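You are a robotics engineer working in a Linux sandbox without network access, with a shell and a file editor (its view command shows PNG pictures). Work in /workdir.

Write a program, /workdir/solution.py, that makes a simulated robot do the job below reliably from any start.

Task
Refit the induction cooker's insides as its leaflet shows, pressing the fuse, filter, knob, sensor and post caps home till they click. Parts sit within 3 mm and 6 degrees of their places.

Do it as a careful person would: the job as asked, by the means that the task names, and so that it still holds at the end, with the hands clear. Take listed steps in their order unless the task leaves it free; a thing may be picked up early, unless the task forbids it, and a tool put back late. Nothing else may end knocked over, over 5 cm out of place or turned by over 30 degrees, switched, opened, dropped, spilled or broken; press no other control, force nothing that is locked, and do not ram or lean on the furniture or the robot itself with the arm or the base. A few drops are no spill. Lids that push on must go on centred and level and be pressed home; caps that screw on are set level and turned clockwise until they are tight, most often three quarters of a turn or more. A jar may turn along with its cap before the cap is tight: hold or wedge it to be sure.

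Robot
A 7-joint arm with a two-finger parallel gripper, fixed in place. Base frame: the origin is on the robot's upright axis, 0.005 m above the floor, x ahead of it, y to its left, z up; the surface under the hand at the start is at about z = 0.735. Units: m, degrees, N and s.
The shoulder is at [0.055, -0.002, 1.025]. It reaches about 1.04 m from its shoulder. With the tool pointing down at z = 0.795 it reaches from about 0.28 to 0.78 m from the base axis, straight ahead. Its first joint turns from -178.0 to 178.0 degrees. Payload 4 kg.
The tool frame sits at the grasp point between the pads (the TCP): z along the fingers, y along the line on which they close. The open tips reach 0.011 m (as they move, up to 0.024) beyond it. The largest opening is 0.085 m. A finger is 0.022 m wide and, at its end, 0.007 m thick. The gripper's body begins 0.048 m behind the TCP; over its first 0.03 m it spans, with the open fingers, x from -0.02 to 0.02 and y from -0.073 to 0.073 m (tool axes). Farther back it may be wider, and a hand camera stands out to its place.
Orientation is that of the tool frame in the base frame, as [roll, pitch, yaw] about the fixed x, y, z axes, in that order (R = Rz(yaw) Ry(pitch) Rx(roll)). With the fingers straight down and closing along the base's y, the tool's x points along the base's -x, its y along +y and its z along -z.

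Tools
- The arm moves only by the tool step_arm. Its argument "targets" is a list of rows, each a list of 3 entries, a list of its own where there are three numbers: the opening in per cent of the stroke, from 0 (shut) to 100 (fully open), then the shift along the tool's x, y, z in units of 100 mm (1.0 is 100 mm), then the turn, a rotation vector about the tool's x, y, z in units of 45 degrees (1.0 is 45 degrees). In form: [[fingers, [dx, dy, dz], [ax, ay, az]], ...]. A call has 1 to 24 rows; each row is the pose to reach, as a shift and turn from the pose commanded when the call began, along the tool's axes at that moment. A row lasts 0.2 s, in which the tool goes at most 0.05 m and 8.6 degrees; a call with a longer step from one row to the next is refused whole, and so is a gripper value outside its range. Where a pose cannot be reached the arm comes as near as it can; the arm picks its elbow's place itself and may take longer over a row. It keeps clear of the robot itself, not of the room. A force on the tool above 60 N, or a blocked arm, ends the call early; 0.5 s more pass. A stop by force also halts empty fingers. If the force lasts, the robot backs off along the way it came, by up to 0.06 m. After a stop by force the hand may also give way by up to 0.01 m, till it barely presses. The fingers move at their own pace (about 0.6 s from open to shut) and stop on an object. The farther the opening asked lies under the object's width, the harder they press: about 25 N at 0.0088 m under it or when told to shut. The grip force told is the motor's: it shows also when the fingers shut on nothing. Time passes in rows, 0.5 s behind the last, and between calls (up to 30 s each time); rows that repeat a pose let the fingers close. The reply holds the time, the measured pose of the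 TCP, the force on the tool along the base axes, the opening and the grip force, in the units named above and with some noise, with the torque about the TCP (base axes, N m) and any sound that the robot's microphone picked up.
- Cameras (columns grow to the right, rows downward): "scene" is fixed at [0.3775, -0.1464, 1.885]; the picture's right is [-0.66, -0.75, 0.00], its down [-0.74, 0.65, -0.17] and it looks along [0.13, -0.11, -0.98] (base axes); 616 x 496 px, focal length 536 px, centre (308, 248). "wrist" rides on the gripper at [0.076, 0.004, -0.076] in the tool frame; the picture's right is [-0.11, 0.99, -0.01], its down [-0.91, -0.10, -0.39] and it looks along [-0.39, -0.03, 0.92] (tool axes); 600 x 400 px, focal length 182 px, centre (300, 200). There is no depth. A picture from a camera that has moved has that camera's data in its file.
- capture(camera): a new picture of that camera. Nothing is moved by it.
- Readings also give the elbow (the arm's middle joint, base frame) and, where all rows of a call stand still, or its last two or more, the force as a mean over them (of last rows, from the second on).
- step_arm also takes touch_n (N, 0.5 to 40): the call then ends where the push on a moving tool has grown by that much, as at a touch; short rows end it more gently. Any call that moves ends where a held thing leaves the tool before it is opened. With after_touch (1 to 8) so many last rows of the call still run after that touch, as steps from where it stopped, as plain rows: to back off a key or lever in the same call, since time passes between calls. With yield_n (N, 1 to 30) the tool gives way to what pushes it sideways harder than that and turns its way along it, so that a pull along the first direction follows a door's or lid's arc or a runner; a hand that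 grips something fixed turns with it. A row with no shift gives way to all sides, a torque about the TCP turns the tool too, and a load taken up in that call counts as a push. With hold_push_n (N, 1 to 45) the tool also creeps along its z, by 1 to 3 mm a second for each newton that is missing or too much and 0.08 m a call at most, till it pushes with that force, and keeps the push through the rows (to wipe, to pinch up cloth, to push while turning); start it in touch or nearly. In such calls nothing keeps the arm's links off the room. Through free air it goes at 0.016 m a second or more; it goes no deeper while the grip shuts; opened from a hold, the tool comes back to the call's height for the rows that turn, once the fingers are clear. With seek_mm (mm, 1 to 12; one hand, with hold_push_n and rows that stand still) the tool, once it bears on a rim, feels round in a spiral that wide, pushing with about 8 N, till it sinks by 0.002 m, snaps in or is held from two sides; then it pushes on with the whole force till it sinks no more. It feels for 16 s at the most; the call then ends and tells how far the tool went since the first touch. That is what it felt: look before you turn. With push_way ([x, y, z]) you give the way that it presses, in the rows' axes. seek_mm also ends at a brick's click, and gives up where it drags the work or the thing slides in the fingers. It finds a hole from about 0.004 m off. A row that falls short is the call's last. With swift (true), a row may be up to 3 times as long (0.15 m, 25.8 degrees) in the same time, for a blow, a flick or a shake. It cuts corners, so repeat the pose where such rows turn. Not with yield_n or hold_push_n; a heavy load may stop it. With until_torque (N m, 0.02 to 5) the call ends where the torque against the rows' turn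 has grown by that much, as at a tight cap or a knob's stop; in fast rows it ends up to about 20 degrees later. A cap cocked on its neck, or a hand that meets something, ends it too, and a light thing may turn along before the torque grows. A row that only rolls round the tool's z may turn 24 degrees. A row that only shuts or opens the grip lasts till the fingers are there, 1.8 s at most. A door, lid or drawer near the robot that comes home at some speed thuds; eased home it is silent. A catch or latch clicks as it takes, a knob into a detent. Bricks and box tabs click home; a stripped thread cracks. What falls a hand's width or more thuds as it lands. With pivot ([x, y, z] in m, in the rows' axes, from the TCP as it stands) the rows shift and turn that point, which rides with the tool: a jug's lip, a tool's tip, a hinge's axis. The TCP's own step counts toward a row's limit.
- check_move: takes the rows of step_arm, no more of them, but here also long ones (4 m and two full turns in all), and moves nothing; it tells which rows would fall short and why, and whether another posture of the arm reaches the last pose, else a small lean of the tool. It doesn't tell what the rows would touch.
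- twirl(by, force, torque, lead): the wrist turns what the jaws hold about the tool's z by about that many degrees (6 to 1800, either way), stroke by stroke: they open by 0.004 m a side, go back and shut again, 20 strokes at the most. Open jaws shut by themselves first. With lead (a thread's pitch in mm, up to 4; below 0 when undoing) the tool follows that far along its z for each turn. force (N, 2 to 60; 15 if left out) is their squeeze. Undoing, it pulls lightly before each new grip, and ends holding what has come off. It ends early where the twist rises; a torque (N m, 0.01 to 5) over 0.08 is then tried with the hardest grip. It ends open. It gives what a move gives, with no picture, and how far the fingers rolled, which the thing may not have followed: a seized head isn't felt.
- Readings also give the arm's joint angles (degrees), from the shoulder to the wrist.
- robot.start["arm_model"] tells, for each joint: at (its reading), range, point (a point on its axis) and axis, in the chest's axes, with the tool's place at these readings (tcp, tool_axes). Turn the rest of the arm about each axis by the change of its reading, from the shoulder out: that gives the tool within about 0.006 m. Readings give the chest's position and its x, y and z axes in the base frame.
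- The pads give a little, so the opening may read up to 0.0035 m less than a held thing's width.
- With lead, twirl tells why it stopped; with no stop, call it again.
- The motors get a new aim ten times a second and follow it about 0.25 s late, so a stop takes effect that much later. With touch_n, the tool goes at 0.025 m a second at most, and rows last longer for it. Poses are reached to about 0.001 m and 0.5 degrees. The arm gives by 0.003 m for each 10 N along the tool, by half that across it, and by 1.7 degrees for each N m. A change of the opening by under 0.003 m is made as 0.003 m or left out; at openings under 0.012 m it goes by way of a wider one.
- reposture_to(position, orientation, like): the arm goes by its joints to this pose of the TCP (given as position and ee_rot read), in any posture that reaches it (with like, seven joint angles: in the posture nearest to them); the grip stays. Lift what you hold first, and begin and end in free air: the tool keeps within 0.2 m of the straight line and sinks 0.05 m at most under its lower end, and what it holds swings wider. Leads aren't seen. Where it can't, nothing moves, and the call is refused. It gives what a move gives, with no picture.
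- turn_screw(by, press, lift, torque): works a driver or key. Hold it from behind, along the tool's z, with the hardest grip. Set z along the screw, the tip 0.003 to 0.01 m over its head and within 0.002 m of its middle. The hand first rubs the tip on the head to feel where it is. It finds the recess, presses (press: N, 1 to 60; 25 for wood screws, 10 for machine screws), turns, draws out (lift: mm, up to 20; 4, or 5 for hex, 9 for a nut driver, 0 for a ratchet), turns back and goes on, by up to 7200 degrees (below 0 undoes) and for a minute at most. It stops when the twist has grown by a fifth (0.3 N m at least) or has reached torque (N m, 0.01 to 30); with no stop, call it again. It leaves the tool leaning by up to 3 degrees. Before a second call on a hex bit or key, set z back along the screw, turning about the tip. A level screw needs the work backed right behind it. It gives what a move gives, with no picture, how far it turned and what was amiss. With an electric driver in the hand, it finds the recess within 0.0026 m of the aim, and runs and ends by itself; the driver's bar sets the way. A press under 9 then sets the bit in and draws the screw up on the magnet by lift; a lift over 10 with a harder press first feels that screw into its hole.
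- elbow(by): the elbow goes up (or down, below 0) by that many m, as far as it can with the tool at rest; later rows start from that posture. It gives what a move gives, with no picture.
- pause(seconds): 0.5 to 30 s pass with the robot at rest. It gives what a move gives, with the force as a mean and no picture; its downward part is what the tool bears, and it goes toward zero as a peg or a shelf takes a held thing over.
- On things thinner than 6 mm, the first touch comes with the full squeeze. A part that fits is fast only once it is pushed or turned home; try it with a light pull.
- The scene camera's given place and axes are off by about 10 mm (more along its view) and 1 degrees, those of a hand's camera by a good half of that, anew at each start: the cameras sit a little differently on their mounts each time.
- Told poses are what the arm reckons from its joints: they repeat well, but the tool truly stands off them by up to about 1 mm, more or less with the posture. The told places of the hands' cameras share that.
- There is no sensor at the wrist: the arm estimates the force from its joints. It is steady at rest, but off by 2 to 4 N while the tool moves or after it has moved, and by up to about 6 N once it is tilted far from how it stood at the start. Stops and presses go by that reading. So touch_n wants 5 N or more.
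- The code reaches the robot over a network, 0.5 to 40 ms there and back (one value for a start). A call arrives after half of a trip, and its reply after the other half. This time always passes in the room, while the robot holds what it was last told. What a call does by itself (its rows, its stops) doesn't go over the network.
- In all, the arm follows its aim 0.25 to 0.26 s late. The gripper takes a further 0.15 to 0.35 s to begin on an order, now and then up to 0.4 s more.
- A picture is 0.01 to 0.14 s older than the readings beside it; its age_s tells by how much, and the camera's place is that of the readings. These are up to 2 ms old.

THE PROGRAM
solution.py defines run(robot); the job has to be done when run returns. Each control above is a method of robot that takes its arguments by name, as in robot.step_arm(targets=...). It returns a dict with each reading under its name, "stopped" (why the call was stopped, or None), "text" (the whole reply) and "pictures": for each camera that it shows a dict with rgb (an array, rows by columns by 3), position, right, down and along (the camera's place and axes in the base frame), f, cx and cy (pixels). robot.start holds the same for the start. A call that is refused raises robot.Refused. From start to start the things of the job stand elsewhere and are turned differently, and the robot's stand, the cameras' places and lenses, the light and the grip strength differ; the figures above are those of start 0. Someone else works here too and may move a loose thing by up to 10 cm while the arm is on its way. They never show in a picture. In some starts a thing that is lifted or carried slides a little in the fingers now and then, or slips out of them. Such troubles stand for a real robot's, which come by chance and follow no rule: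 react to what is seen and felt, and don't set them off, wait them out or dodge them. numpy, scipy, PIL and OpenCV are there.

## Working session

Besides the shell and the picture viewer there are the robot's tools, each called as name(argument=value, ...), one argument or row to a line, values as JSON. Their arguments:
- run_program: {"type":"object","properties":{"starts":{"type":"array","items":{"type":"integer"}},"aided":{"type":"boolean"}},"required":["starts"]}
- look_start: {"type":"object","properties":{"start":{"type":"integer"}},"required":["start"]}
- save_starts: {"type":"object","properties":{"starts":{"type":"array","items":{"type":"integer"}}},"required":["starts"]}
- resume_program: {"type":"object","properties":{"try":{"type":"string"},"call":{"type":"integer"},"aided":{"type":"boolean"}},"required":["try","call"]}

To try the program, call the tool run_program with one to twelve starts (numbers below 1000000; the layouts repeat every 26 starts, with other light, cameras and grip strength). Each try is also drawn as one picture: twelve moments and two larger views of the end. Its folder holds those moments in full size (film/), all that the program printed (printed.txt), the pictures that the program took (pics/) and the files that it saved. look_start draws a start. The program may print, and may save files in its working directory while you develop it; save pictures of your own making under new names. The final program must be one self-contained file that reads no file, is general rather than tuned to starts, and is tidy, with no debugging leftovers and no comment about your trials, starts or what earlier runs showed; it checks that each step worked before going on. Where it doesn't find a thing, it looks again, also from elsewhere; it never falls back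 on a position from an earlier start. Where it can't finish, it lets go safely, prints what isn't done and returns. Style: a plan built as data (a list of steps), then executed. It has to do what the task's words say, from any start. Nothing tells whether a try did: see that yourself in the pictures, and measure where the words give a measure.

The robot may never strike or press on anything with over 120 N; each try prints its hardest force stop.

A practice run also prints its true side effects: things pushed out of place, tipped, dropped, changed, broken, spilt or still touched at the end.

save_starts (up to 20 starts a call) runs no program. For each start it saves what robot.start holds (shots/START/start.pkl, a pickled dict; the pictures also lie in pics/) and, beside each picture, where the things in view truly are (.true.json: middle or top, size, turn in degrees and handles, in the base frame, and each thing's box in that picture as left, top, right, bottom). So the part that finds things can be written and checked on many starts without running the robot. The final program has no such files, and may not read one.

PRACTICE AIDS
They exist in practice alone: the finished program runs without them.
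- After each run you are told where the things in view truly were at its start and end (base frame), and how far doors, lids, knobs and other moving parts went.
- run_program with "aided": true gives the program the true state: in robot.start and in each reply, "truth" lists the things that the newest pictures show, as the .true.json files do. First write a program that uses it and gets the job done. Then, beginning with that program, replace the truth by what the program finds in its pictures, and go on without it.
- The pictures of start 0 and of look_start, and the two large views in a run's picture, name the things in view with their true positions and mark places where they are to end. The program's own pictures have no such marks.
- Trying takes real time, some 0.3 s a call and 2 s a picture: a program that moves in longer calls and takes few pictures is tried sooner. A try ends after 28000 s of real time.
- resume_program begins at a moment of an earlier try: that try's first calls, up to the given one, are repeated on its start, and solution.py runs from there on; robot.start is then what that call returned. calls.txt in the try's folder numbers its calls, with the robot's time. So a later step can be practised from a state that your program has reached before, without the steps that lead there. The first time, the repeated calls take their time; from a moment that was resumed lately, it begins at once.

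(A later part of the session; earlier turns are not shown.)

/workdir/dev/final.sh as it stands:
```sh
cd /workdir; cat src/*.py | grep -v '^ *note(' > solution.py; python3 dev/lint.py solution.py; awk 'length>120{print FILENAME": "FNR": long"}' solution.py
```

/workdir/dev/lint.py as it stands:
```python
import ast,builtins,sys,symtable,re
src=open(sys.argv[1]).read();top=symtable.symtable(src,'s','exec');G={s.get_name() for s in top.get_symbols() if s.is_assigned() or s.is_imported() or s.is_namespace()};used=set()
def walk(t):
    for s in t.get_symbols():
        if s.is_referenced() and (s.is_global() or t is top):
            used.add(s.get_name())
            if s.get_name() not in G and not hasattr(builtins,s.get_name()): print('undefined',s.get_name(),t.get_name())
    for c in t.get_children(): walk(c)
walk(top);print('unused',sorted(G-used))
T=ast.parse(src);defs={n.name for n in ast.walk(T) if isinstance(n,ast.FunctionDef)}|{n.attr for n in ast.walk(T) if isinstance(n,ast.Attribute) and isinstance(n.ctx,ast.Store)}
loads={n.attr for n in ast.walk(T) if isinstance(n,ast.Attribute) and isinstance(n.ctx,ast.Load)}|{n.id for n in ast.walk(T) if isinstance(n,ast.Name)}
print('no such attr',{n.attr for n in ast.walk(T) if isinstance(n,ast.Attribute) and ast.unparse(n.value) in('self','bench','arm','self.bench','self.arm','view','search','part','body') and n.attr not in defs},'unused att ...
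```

run_program(
  starts=[40048,40009,130000,130027,130054,130081,130109,130136],
)

```text
start 40048: the program ran to its end; ended at 998 s after 629 calls; force stops 0; side effects: none; picture: runs/079_start40048/film.png
truly, at the start (base frame, m): cooker chassis middle [0.435, -0.447, 0.767], turned -141.0 degrees; power board middle [0.78, -0.319, 0.749], turned 69.0 degrees; heat sink middle [0.661, -0.272, 0.748], turned 45.0 degrees; cooling fan middle [0.686, -0.109, 0.744], turned 127.0 degrees; display board middle [0.544, -0.165, 0.744], turned -137.0 degrees; induction coil middle [0.276, -0.652, 0.744], turned -150.0 degrees; blue sleeve middle [0.659, -0.478, 0.749], turned -76.0 degrees; blue sleeve middle [0.261, -0.487, 0.749], turned 91.0 degrees; blue sleeve middle [0.584, -0.261, 0.749], turned -80.0 degrees; ceramic fuse middle [0.626, -0.191, 0.748], turned 92.0 degrees; mains filter middle [0.768, -0.165, 0.747], turned -159.0 degrees; red dial knob middle [0.095, -0.646, 0.742], turned 35.0 degrees; heat sensor middle [0.14, -0.582, 0.744], turned -41.0 degrees; green post cap middle [0.2, -0.538, 0.742], turned -92.0 degrees; green post cap middle [0.22, -0.462, 0.742], turned 75.0 degrees; green post cap middle [0.143, -0.522, 0.742], turned 78.0 degrees
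truly, at the end (base frame, m): cooker chassis middle [0.417, -0.396, 0.767], turned -141.0 degrees; power board middle [0.477, -0.47, 0.764], turned -141.0 degrees; heat sink middle [0.53, -0.449, 0.766], turned 38.0 degrees; cooling fan middle [0.439, -0.329, 0.752], turned 129.0 degrees; display board middle [0.337, -0.297, 0.76], turned -141.0 degrees; induction coil middle [0.414, -0.393, 0.794], turned -141.0 degrees; blue sleeve middle [0.513, -0.363, 0.769], turned -67.0 degrees; blue sleeve middle [0.362, -0.328, 0.769], turned 112.0 degrees; blue sleeve middle [0.365, -0.484, 0.769], turned -115.0 degrees; mains filter middle [0.347, -0.404, 0.756], turned 39.0 degrees; red dial knob middle [0.299, -0.328, 0.767], turned -12.0 degrees; heat sensor middle [0.423, -0.404, 0.805], turned -17.0 degrees; green post cap middle [0.362, -0.328, 0.798], turned -74.0 degrees; green post cap middle [0.513, -0.364, 0.798], turned 143.0 degrees; green post cap middle [0.366, -0.484, 0.798], turned 57.0 degrees
All parts are fitted.

start 40009: the program ran to its end; ended at 998 s after 661 calls; force stops 0; side effects: none; picture: runs/079_start40009/film.png
truly, at the start (base frame, m): cooker chassis middle [0.424, -0.514, 0.767], turned -156.0 degrees; power board middle [0.768, -0.318, 0.751], turned -180.0 degrees; heat sink middle [0.609, -0.221, 0.749], turned -142.0 degrees; cooling fan middle [0.506, -0.288, 0.746], turned 95.0 degrees; display board middle [0.422, -0.19, 0.746], turned -125.0 degrees; induction coil middle [0.231, -0.797, 0.746], turned -137.0 degrees; blue sleeve middle [0.009, -0.786, 0.751], turned 56.0 degrees; blue sleeve middle [0.535, -0.158, 0.751], turned -82.0 degrees; blue sleeve middle [0.123, -0.612, 0.751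], turned -115.0 degrees; ceramic fuse middle [0.585, -0.133, 0.75], turned 39.0 degrees; mains filter middle [0.167, -0.591, 0.749], turned -99.0 degrees; red dial knob middle [0.057, -0.591, 0.744], turned 6.0 degrees; heat sensor middle [0.286, -0.377, 0.746], turned 39.0 degrees; green post cap middle [0.067, -0.631, 0.744], turned 72.0 degrees; green post cap middle [0.605, -0.425, 0.744], turned 69.0 degrees; green post cap middle [0.165, -0.513, 0.744], turned -112.0 degrees
truly, at the end (base frame, m): cooker chassis middle [0.423, -0.514, 0.767], turned -156.0 degrees; power board middle [0.46, -0.596, 0.765], turned -156.0 degrees; heat sink middle [0.514, -0.59, 0.766], turned -156.0 degrees; cooling fan middle [0.46, -0.459, 0.754], turned 24.0 degrees; display board middle [0.374, -0.405, 0.761], turned -156.0 degrees; induction coil middle [0.422, -0.511, 0.793], turned -156.0 degrees; blue sleeve middle [0.52, -0.508, 0.769], turned 98.0 degrees; blue sleeve middle [0.388, -0.438, 0.769], turned -113.0 degrees; blue sleeve middle [0.355, -0.582, 0.769], turned -103.0 degrees; ceramic fuse middle [0.4, -0.606, 0.763], turned -156.0 degrees; mains filter middle [0.357, -0.505, 0.757], turned 24.0 degrees; red dial knob middle [0.332, -0.424, 0.768], turned 132.0 degrees; heat sensor middle [0.428, -0.523, 0.803], turned 51.0 degrees; green post cap middle [0.389, -0.438, 0.797], turned 109.0 degrees; green post cap middle [0.52, -0.508, 0.797], turned 111.0 degrees; green post cap middle [0.355, -0.582, 0.797], turned -160.0 degrees
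Mishap: the arm fell short (stopped in row 5: the held thing left the tool; the commanded pose is now the measured one).
All parts are fitted.

start 130000: the program ran to its end; ended at 872 s after 611 calls; force stops 0; side effects: none; picture: runs/079_start130000/film.png
truly, at the start (base frame, m): cooker chassis middle [0.476, -0.34, 0.768], turned -131.0 degrees; power board middle [0.776, -0.272, 0.75], turned -131.0 degrees; heat sink middle [0.624, -0.158, 0.749], turned 41.0 degrees; cooling fan middle [0.71, -0.165, 0.745], turned 71.0 degrees; display board middle [0.559, -0.072, 0.746], turned -129.0 degrees; induction coil middle [0.387, -0.653, 0.745], turned 39.0 degrees; blue sleeve middle [0.304, -0.433, 0.75], turned 13.0 degrees; blue sleeve middle [0.264, -0.387, 0.75], turned -106.0 degrees; blue sleeve middle [0.251, -0.553, 0.75], turned 167.0 degrees; ceramic fuse middle [0.786, -0.06, 0.749], turned -100.0 degrees; mains filter middle [0.682, -0.093, 0.748], turned 33.0 degrees; red dial knob middle [0.191, -0.557, 0.743], turned -71.0 degrees; heat sensor middle [0.729, 0.078, 0.745], turned 133.0 degrees; green post cap middle [0.314, -0.793, 0.743], turned -67.0 degrees; green post cap middle [0.242, -0.612, 0.743], turned 168.0 degrees; green post cap middle [0.273, -0.511, 0.743], turned 155.0 degrees
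truly, at the end (base frame, m): cooker chassis middle [0.476, -0.34, 0.768], turned -131.0 degrees; power board middle [0.548, -0.402, 0.765], turned -131.0 degrees; heat sink middle [0.596, -0.372, 0.767], turned 50.0 degrees; cooling fan middle [0.487, -0.271, 0.754], turned 49.0 degrees; display board middle [0.381, -0.258, 0.761], turned -131.0 degrees; induction coil middle [0.474, -0.337, 0.794], turned -131.0 degrees; blue sleeve middle [0.442, -0.435, 0.77], turned 17.0 degrees; blue sleeve middle [0.41, -0.282, 0.77], turned -80.0 degrees; ceramic fuse middle [0.494, -0.438, 0.763], turned 49.0 degrees; mains filter middle [0.409, -0.36, 0.757], turned -131.0 degrees; red dial knob middle [0.349, -0.294, 0.768], turned -129.0 degrees; heat sensor middle [0.484, -0.346, 0.805], turned 93.0 degrees; green post cap middle [0.441, -0.435, 0.799], turned -45.0 degrees; green post cap middle [0.411, -0.283, 0.799], turned -157.0 degrees; green post cap middle [0.565, -0.292, 0.799], turned -114.0 degrees
All parts are fitted.

start 130027: the program ran to its end; ended at 911 s after 608 calls; force stops 0; side effects: none; picture: runs/079_start130027/film.png
truly, at the start (base frame, m): cooker chassis middle [0.38, -0.457, 0.772], turned -134.0 degrees; power board middle [0.679, -0.336, 0.755], turned 69.0 degrees; heat sink middle [0.556, -0.315, 0.753], turned -154.0 degrees; cooling fan middle [0.601, -0.133, 0.75], turned 42.0 degrees; display board middle [0.46, -0.208, 0.75], turned -156.0 degrees; induction coil middle [0.16, -0.695, 0.75], turned 58.0 degrees; blue sleeve middle [0.169, -0.473, 0.755], turned 160.0 degrees; blue sleeve middle [-0.011, -0.606, 0.755], turned -60.0 degrees; blue sleeve middle [0.029, -0.545, 0.755], turned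 8.0 degrees; ceramic fuse middle [0.066, -0.515, 0.754], turned 102.0 degrees; mains filter middle [0.475, -0.264, 0.753], turned 50.0 degrees; red dial knob middle [0.614, -0.264, 0.748], turned 117.0 degrees; heat sensor middle [0.119, -0.434, 0.75], turned -104.0 degrees; green post cap middle [0.53, -0.247, 0.748], turned -170.0 degrees; green post cap middle [0.307, -0.265, 0.748], turned 34.0 degrees; green post cap middle [0.163, -0.392, 0.748], turned -149.0 degrees
truly, at the end (base frame, m): cooker chassis middle [0.38, -0.457, 0.772], turned -134.0 degrees; power board middle [0.448, -0.523, 0.77], turned -134.0 degrees; heat sink middle [0.498, -0.497, 0.771], turned 46.0 degrees; cooling fan middle [0.394, -0.389, 0.758], turned 46.0 degrees; display board middle [0.289, -0.369, 0.765], turned -134.0 degrees; induction coil middle [0.377, -0.454, 0.799], turned -134.0 degrees; blue sleeve middle [0.317, -0.396, 0.774], turned -138.0 degrees; blue sleeve middle [0.339, -0.55, 0.774], turned 53.0 degrees; ceramic fuse middle [0.392, -0.556, 0.767], turned 46.0 degrees; mains filter middle [0.311, -0.473, 0.762], turned -134.0 degrees; red dial knob middle [0.255, -0.404, 0.773], turned 10.0 degrees; heat sensor middle [0.387, -0.464, 0.81], turned -85.0 degrees; green post cap middle [0.317, -0.396, 0.803], turned 158.0 degrees; green post cap middle [0.471, -0.413, 0.803], turned 88.0 degrees; green post cap middle [0.34, -0.55, 0.803], turned -180.0 degrees; fuse rest middle [0.066, -0.515, 0.747], turned -78.0 degrees
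All parts are fitted.

start 130054: the program ran to its end; ended at 899 s after 621 calls; force stops 0; side effects: none; picture: runs/079_start130054/film.png
truly, at the start (base frame, m): cooker chassis middle [0.409, -0.522, 0.779], turned -149.0 degrees; power board middle [0.681, -0.389, 0.763], turned -146.0 degrees; heat sink middle [0.542, -0.353, 0.762], turned -136.0 degrees; cooling fan middle [0.661, -0.154, 0.759], turned 110.0 degrees; display board middle [0.547, -0.211, 0.759], turned -153.0 degrees; induction coil middle [0.285, -0.743, 0.759], turned 127.0 degrees; blue sleeve middle [0.097, -0.59, 0.763], turned -160.0 degrees; blue sleeve middle [0.619, -0.302, 0.763], turned 84.0 degrees; blue sleeve middle [0.118, -0.643, 0.763], turned 155.0 degrees; ceramic fuse middle [0.772, -0.458, 0.762], turned -102.0 degrees; mains filter middle [0.177, -0.5, 0.761], turned -76.0 degrees; red dial knob middle [0.189, -0.622, 0.757], turned 174.0 degrees; heat sensor middle [0.368, -0.318, 0.759], turned 8.0 degrees; green post cap middle [0.207, -0.564, 0.757], turned -4.0 degrees; green post cap middle [0.02, -0.637, 0.757], turned 137.0 degrees; green post cap middle [0.678, -0.249, 0.757], turned -94.0 degrees
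truly, at the end (base frame, m): cooker chassis middle [0.408, -0.52, 0.779], turned -149.0 degrees; power board middle [0.452, -0.593, 0.777], turned -149.0 degrees; heat sink middle [0.501, -0.581, 0.778], turned -149.0 degrees; cooling fan middle [0.436, -0.465, 0.766], turned 31.0 degrees; display board middle [0.35, -0.423, 0.773], turned -149.0 degrees; induction coil middle [0.407, -0.517, 0.803], turned -149.0 degrees; blue sleeve middle [0.351, -0.59, 0.781], turned 10.0 degrees; blue sleeve middle [0.369, -0.453, 0.781], turned -177.0 degrees; ceramic fuse middle [0.396, -0.608, 0.775], turned -149.0 degrees; mains filter middle [0.345, -0.518, 0.769], turned -149.0 degrees; red dial knob middle [0.313, -0.445, 0.78], turned 97.0 degrees; heat sensor middle [0.413, -0.528, 0.813], turned -5.0 degrees; green post cap middle [0.351, -0.591, 0.807], turned -64.0 degrees; green post cap middle [0.368, -0.453, 0.807], turned -179.0 degrees; green post cap middle [0.497, -0.504, 0.807], turned -61.0 degrees
Mishap: the arm was stopped on its way (stopped in row 7: the held thing left the tool; the commanded pose is now the measured one).
All parts are fitted.

start 130081: the program ran to its end; ended at 945 s after 623 calls; force stops 0; side effects: none; picture: runs/079_start130081/film.png
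truly, at the start (base frame, m): cooker chassis middle [0.43, -0.431, 0.773], turned -143.0 degrees; power board middle [0.722, -0.274, 0.758], turned -141.0 degrees; heat sink middle [0.584, -0.237, 0.756], turned 68.0 degrees; cooling fan middle [0.687, -0.084, 0.753], turned -33.0 degrees; display board middle [0.396, -0.194, 0.754], turned -144.0 degrees; induction coil middle [0.178, -0.697, 0.753], turned 67.0 degrees; blue sleeve middle [0.255, -0.43, 0.758], turned -12.0 degrees; blue sleeve middle [0.232, -0.504, 0.758], turned 124.0 degrees; blue sleeve middle [0.303, -0.51, 0.758], turned 24.0 degrees; ceramic fuse middle [0.498, -0.231, 0.757], turned 143.0 degrees; mains filter middle [0.559, -0.163, 0.756], turned 24.0 degrees; red dial knob middle [0.145, -0.433, 0.752], turned 118.0 degrees; heat sensor middle [0.247, -0.322, 0.753], turned 105.0 degrees; green post cap middle [0.207, -0.459, 0.752], turned -47.0 degrees; green post cap middle [0.318, -0.589, 0.752], turned 21.0 degrees; green post cap middle [0.381, -0.63, 0.752], turned 0.0 degrees
truly, at the end (base frame, m): cooker chassis middle [0.456, -0.417, 0.773], turned -143.0 degrees; power board middle [0.507, -0.485, 0.771], turned -144.0 degrees; heat sink middle [0.554, -0.469, 0.772], turned -144.0 degrees; cooling fan middle [0.478, -0.359, 0.761], turned -54.0 degrees; display board middle [0.388, -0.327, 0.767], turned -143.0 degrees; induction coil middle [0.454, -0.414, 0.797], turned -143.0 degrees; blue sleeve middle [0.407, -0.493, 0.775], turned -5.0 degrees; blue sleeve middle [0.41, -0.354, 0.775], turned 52.0 degrees; ceramic fuse middle [0.453, -0.506, 0.769], turned 36.0 degrees; mains filter middle [0.394, -0.422, 0.764], turned 37.0 degrees; red dial knob middle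 [0.354, -0.353, 0.774], turned -130.0 degrees; heat sensor middle [0.461, -0.424, 0.807], turned 112.0 degrees; green post cap middle [0.543, -0.392, 0.801], turned 53.0 degrees; green post cap middle [0.408, -0.493, 0.801], turned -42.0 degrees; green post cap middle [0.41, -0.355, 0.801], turned 11.0 degrees
All parts are fitted.

start 130109: the program ran to its end; ended at 900 s after 612 calls; force stops 0; side effects: none; picture: runs/079_start130109/film.png
truly, at the start (base frame, m): cooker chassis middle [0.614, -0.203, 0.77], turned 172.0 degrees; power board middle [0.721, 0.132, 0.753], turned 86.0 degrees; heat sink middle [0.574, 0.025, 0.752], turned 167.0 degrees; cooling fan middle [0.51, 0.273, 0.748], turned -126.0 degrees; display board middle [0.477, 0.097, 0.749], turned -104.0 degrees; induction coil middle [0.662, -0.614, 0.748], turned 49.0 degrees; blue sleeve middle [0.537, 0.085, 0.754], turned -44.0 degrees; blue sleeve middle [0.491, -0.482, 0.754], turned -54.0 degrees; blue sleeve middle [0.453, -0.292, 0.754], turned -112.0 degrees; ceramic fuse middle [0.576, 0.15, 0.752], turned 85.0 degrees; mains filter middle [0.789, -0.18, 0.752], turned -8.0 degrees; red dial knob middle [0.821, -0.023, 0.747], turned -78.0 degrees; heat sensor middle [0.426, -0.553, 0.748], turned 76.0 degrees; green post cap middle [0.446, -0.075, 0.747], turned 170.0 degrees; green post cap middle [0.432, -0.136, 0.747], turned 126.0 degrees; green post cap middle [0.525, -0.423, 0.747], turned 164.0 degrees
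truly, at the end (base frame, m): cooker chassis middle [0.614, -0.203, 0.77], turned 172.0 degrees; power board middle [0.602, -0.292, 0.768], turned 172.0 degrees; heat sink middle [0.65, -0.316, 0.769], turned 172.0 degrees; cooling fan middle [0.674, -0.175, 0.757], turned 172.0 degrees; display board middle [0.631, -0.085, 0.763], turned 172.0 degrees; induction coil middle [0.615, -0.2, 0.795], turned 172.0 degrees; blue sleeve middle [0.521, -0.225, 0.772], turned -78.0 degrees; blue sleeve middle [0.625, -0.121, 0.772], turned -114.0 degrees; ceramic fuse middle [0.546, -0.268, 0.766], turned 172.0 degrees; mains filter middle [0.563, -0.16, 0.76], turned -8.0 degrees; red dial knob middle [0.585, -0.079, 0.771], turned -86.0 degrees; heat sensor middle [0.613, -0.213, 0.806], turned 113.0 degrees; green post cap middle [0.625, -0.121, 0.799], turned 103.0 degrees; green post cap middle [0.521, -0.224, 0.799], turned 124.0 degrees; green post cap middle [0.698, -0.249, 0.799], turned -174.0 degrees
All parts are fitted.

start 130136: the program ran to its end; ended at 852 s after 586 calls; force stops 0; side effects: none; picture: runs/079_start130136/film.png
truly, at the start (base frame, m): cooker chassis middle [0.419, -0.402, 0.762], turned -143.0 degrees; power board middle [0.797, -0.276, 0.746], turned -155.0 degrees; heat sink middle [0.571, -0.241, 0.744], turned 24.0 degrees; cooling fan middle [0.507, -0.184, 0.741], turned -110.0 degrees; display board middle [0.467, -0.074, 0.741], turned -135.0 degrees; induction coil middle [0.31, -0.652, 0.741], turned -149.0 degrees; blue sleeve middle [0.15, -0.454, 0.746], turned -128.0 degrees; blue sleeve middle [0.149, -0.729, 0.746], turned -68.0 degrees; blue sleeve middle [0.078, -0.508, 0.746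], turned -105.0 degrees; ceramic fuse middle [0.708, -0.199, 0.745], turned 149.0 degrees; mains filter middle [0.646, -0.124, 0.744], turned -146.0 degrees; red dial knob middle [0.305, -0.247, 0.739], turned 14.0 degrees; heat sensor middle [0.624, -0.327, 0.741], turned 50.0 degrees; green post cap middle [0.139, -0.509, 0.739], turned -118.0 degrees; green post cap middle [0.359, -0.17, 0.739], turned -13.0 degrees; green post cap middle [0.07, -0.475, 0.739], turned 146.0 degrees
truly, at the end (base frame, m): cooker chassis middle [0.419, -0.403, 0.762], turned -143.0 degrees; power board middle [0.474, -0.476, 0.76], turned -143.0 degrees; heat sink middle [0.526, -0.458, 0.762], turned 37.0 degrees; cooling fan middle [0.444, -0.339, 0.749], turned -143.0 degrees; display board middle [0.347, -0.306, 0.756], turned -143.0 degrees; induction coil middle [0.417, -0.4, 0.788], turned -143.0 degrees; blue sleeve middle [0.369, -0.336, 0.765], turned -41.0 degrees; blue sleeve middle [0.367, -0.484, 0.765], turned -65.0 degrees; ceramic fuse middle [0.416, -0.499, 0.758], turned 37.0 degrees; mains filter middle [0.352, -0.408, 0.752], turned 37.0 degrees; red dial knob middle [0.31, -0.334, 0.763], turned -117.0 degrees; heat sensor middle [0.425, -0.41, 0.799], turned 23.0 degrees; green post cap middle [0.367, -0.485, 0.792], turned -156.0 degrees; green post cap middle [0.513, -0.375, 0.792], turned 60.0 degrees; green post cap middle [0.369, -0.336, 0.792], turned -174.0 degrees
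All parts are fitted.
```

```bash
cd /workdir && export OMP_NUM_THREADS=1 && diff -r src /tmp/src_079 && echo same; sh dev/final.sh; wc solution.py; grep -n "cooker\|rough" runs/079_start40048/log.txt | head -40
```

```text
same
unused ['run']
no such attr set() unused attr {'run', '__init__'}
 1938 11874 95414 solution.py
1:[3 37] rough [0.76 0.57] [ 444.42 -457.83  772.42] 1.080
9:[26 106] rough [0.7  0.56] [ 427.46 -409.27  772.42] 1.080
35:[74 139] cooker [-0.27 -0.03  0.26] 0.000 0.566
37:[77 140] cooker [ 0.18 -0.11  0.1 ] -0.013 0.619
40:[85 140] cooker [-0.23  0.06 -0.1 ] -0.016 0.662
50:[107 141] cooker [ 0.49 -0.01 -0.23] 0.016 0.685
52:[110 142] cooker [-0.24 -0.08  0.05] 0.005 0.661
55:[118 142] cooker [0.16 0.22 0.05] 0.007 0.644
66:[164 153] cooker [-0.11 -0.08  0.11] -0.003 0.664
68:[167 153] cooker [-0.06 -0.08 -0.13] -0.012 0.664
73:[177 153] cooker [-0.26  0.24  0.22] 0.015 0.620
83:[201 154] cooker [ 0.07  0.19 -0.24] 0.070 0.604
85:[204 154] cooker [ 0.17 -0.17  0.23] -0.040 0.564
88:[212 154] cooker [-0.23  0.2  -0.04] -0.004 0.571
97:[227 155] cooker [ 0.09  0.09 -0.18] -0.009 0.606
107:[250 156] cooker [-0.06 -0.42  0.16] 0.022 0.617
109:[253 156] cooker [ 0.04  0.4  -0.28] -0.010 0.591
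112:[261 156] cooker [ 0.19 -0.04  0.17] 0.019 0.600
122:[283 158] cooker [-0.15 -0.03 -0.1 ] -0.030 0.745
124:[286 158] cooker [0.11 0.07 0.19] 0.058 0.647
127:[294 158] cooker [-0.14 -0.03 -0.14] -0.022 0.689
138:[317 159] cooker [0.02 0.01 0.08] -0.044 0.614
140:[320 159] cooker [ 0.16  0.11 -0.08] -0.020 0.608
143:[328 160] cooker [-0.13 -0.15 -0.1 ] -0.002 0.595
151:[340 161] cooker [ 0.11 -0.05  0.06] -0.007 0.590
161:[362 163] cooker [ 0.02 -0.05  0.42] 0.012 0.668
163:[365 163] cooker [-0.15  0.16  0.29] 0.030 0.674
166:[374 163] cooker [ 0.07 -0.01 -0.07] -0.002 0.668
176:[396 165] cooker [-0.31 -0.02 -0.18] 0.033 0.583
178:[399 165] cooker [-0.05  0.11 -0.01] -0.011 0.586
181:[408 165] cooker [ 0.26 -0.2  -0.12] -0.002 0.583
191:[430 166] cooker [ 0.06  0.18 -0.3 ] -0.018 0.650
193:[433 167] cooker [ 0.03  0.16 -0.02] 0.025 0.637
196:[442 167] cooker [-0.17  0.01  0.03] 0.007 0.658
206:[464 170] cooker [ 0.   -0.31  0.09] -0.040 0.745
208:[467 170] cooker [0.12 0.03 0.13] -0.014 0.732
211:[475 170] cooker [-0.23  0.16 -0.1 ] 0.003 0.705
221:[496 173] cooker [ 0.19 -0.17  0.1 ] 0.015 0.588
223:[499 173] cooker [-0.17  0.29 -0.03] -0.019 0.585
226:[507 174] cooker [ 0.13 -0.35  0.1 ] 0.021 0.605
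```

```bash
cd /workdir && ls runs | tail -12; grep -n "cooker\|rough" runs/079_start130081/log.txt | head -40; cat dev/final.sh
```

```text
076_start78108
077_start104034
077_start40048
078_start104034
079_start130000
079_start130027
079_start130054
079_start130081
079_start130109
079_start130136
079_start40009
079_start40048
1:[3 38] rough [0.83 0.72] [ 418.11 -431.29  768.8 ] 0.960
9:[24 108] rough [0.83 0.73] [ 444.7  -416.64  768.8 ] 0.960
36:[69 141] cooker [ 0.64 -0.5   0.21] -0.024 0.611
38:[72 141] cooker [ 0.02 -0.43 -0.25] 0.020 0.676
41:[80 141] cooker [-0.1   0.06 -0.  ] -0.095 0.687
51:[103 143] cooker [-0.08  1.18  0.12] -0.043 0.586
53:[106 143] cooker [ 0.   -0.09 -0.19] -0.035 0.573
56:[114 143] cooker [ 0.17 -0.09  0.2 ] 0.026 0.557
66:[136 148] cooker [-0.42 -0.78 -0.78] 0.195 0.647
68:[139 148] cooker [-0.21  0.13 -0.18] -0.046 0.629
73:[149 148] cooker [ 0.08 -0.08  0.07] 0.017 0.608
83:[172 149] cooker [0.02 0.04 1.03] -0.197 0.592
85:[175 149] cooker [ 0.16  0.02 -0.37] -0.019 0.588
88:[183 149] cooker [-0.1  -0.03  0.24] 0.024 0.592
93:[192 151] cooker [-0.07  0.07  0.01] -0.023 0.584
103:[214 151] cooker [ 0.6   0.23 -0.33] 0.033 0.602
105:[217 152] cooker [-0.03 -0.01 -0.38] 0.016 0.592
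108:[225 152] cooker [-0.24 -0.08  0.06] 0.016 0.605
118:[247 153] cooker [-0.24  0.08  0.34] 0.106 0.733
120:[250 153] cooker [-0.11  0.02 -0.29] -0.024 0.686
123:[258 153] cooker [ 0.09 -0.18 -0.07] 0.012 0.715
134:[280 154] cooker [-0.34  0.46  0.67] -0.001 0.586
136:[283 154] cooker [-0.    0.09 -0.44] -0.019 0.608
139:[291 155] cooker [ 0.31 -0.04  0.13] 0.064 0.590
147:[303 156] cooker [-0.16 -0.08  0.34] 0.016 0.578
157:[325 157] cooker [ 1.18  0.   -0.33] -0.141 0.583
159:[328 157] cooker [-0.56 -0.09  0.05] 0.027 0.567
162:[337 157] cooker [-0.24  0.3  -0.24] 0.103 0.560
172:[359 159] cooker [-0.29 -0.86  0.42] 0.045 0.600
174:[362 159] cooker [-0.03 -0.25  0.16] -0.004 0.598
177:[371 159] cooker [ 0.08  0.23 -0.2 ] -0.010 0.573
187:[393 160] cooker [-0.14  0.74 -0.15] 0.022 0.641
189:[396 160] cooker [ 0.04  0.01 -0.07] -0.001 0.651
192:[405 161] cooker [ 0.01 -0.01 -0.19] -0.005 0.650
202:[428 163] cooker [-0.12  0.46  0.7 ] -0.083 0.650
204:[431 164] cooker [ 0.01 -0.16 -0.04] -0.010 0.632
207:[439 164] cooker [-0.13 -0.12  0.11] 0.000 0.628
217:[460 168] cooker [ 0.46 -0.42 -0.7 ] 0.071 0.573
219:[463 168] cooker [ 0.04 -0.12  0.14] -0.009 0.573
222:[471 169] cooker [-0.17  0.08  0.05] 0.012 0.587
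cd /workdir; cat src/*.py | grep -v '^ *note(' > solution.py; python3 dev/lint.py solution.py; awk 'length>120{print FILENAME": "FNR": long"}' solution.py
```

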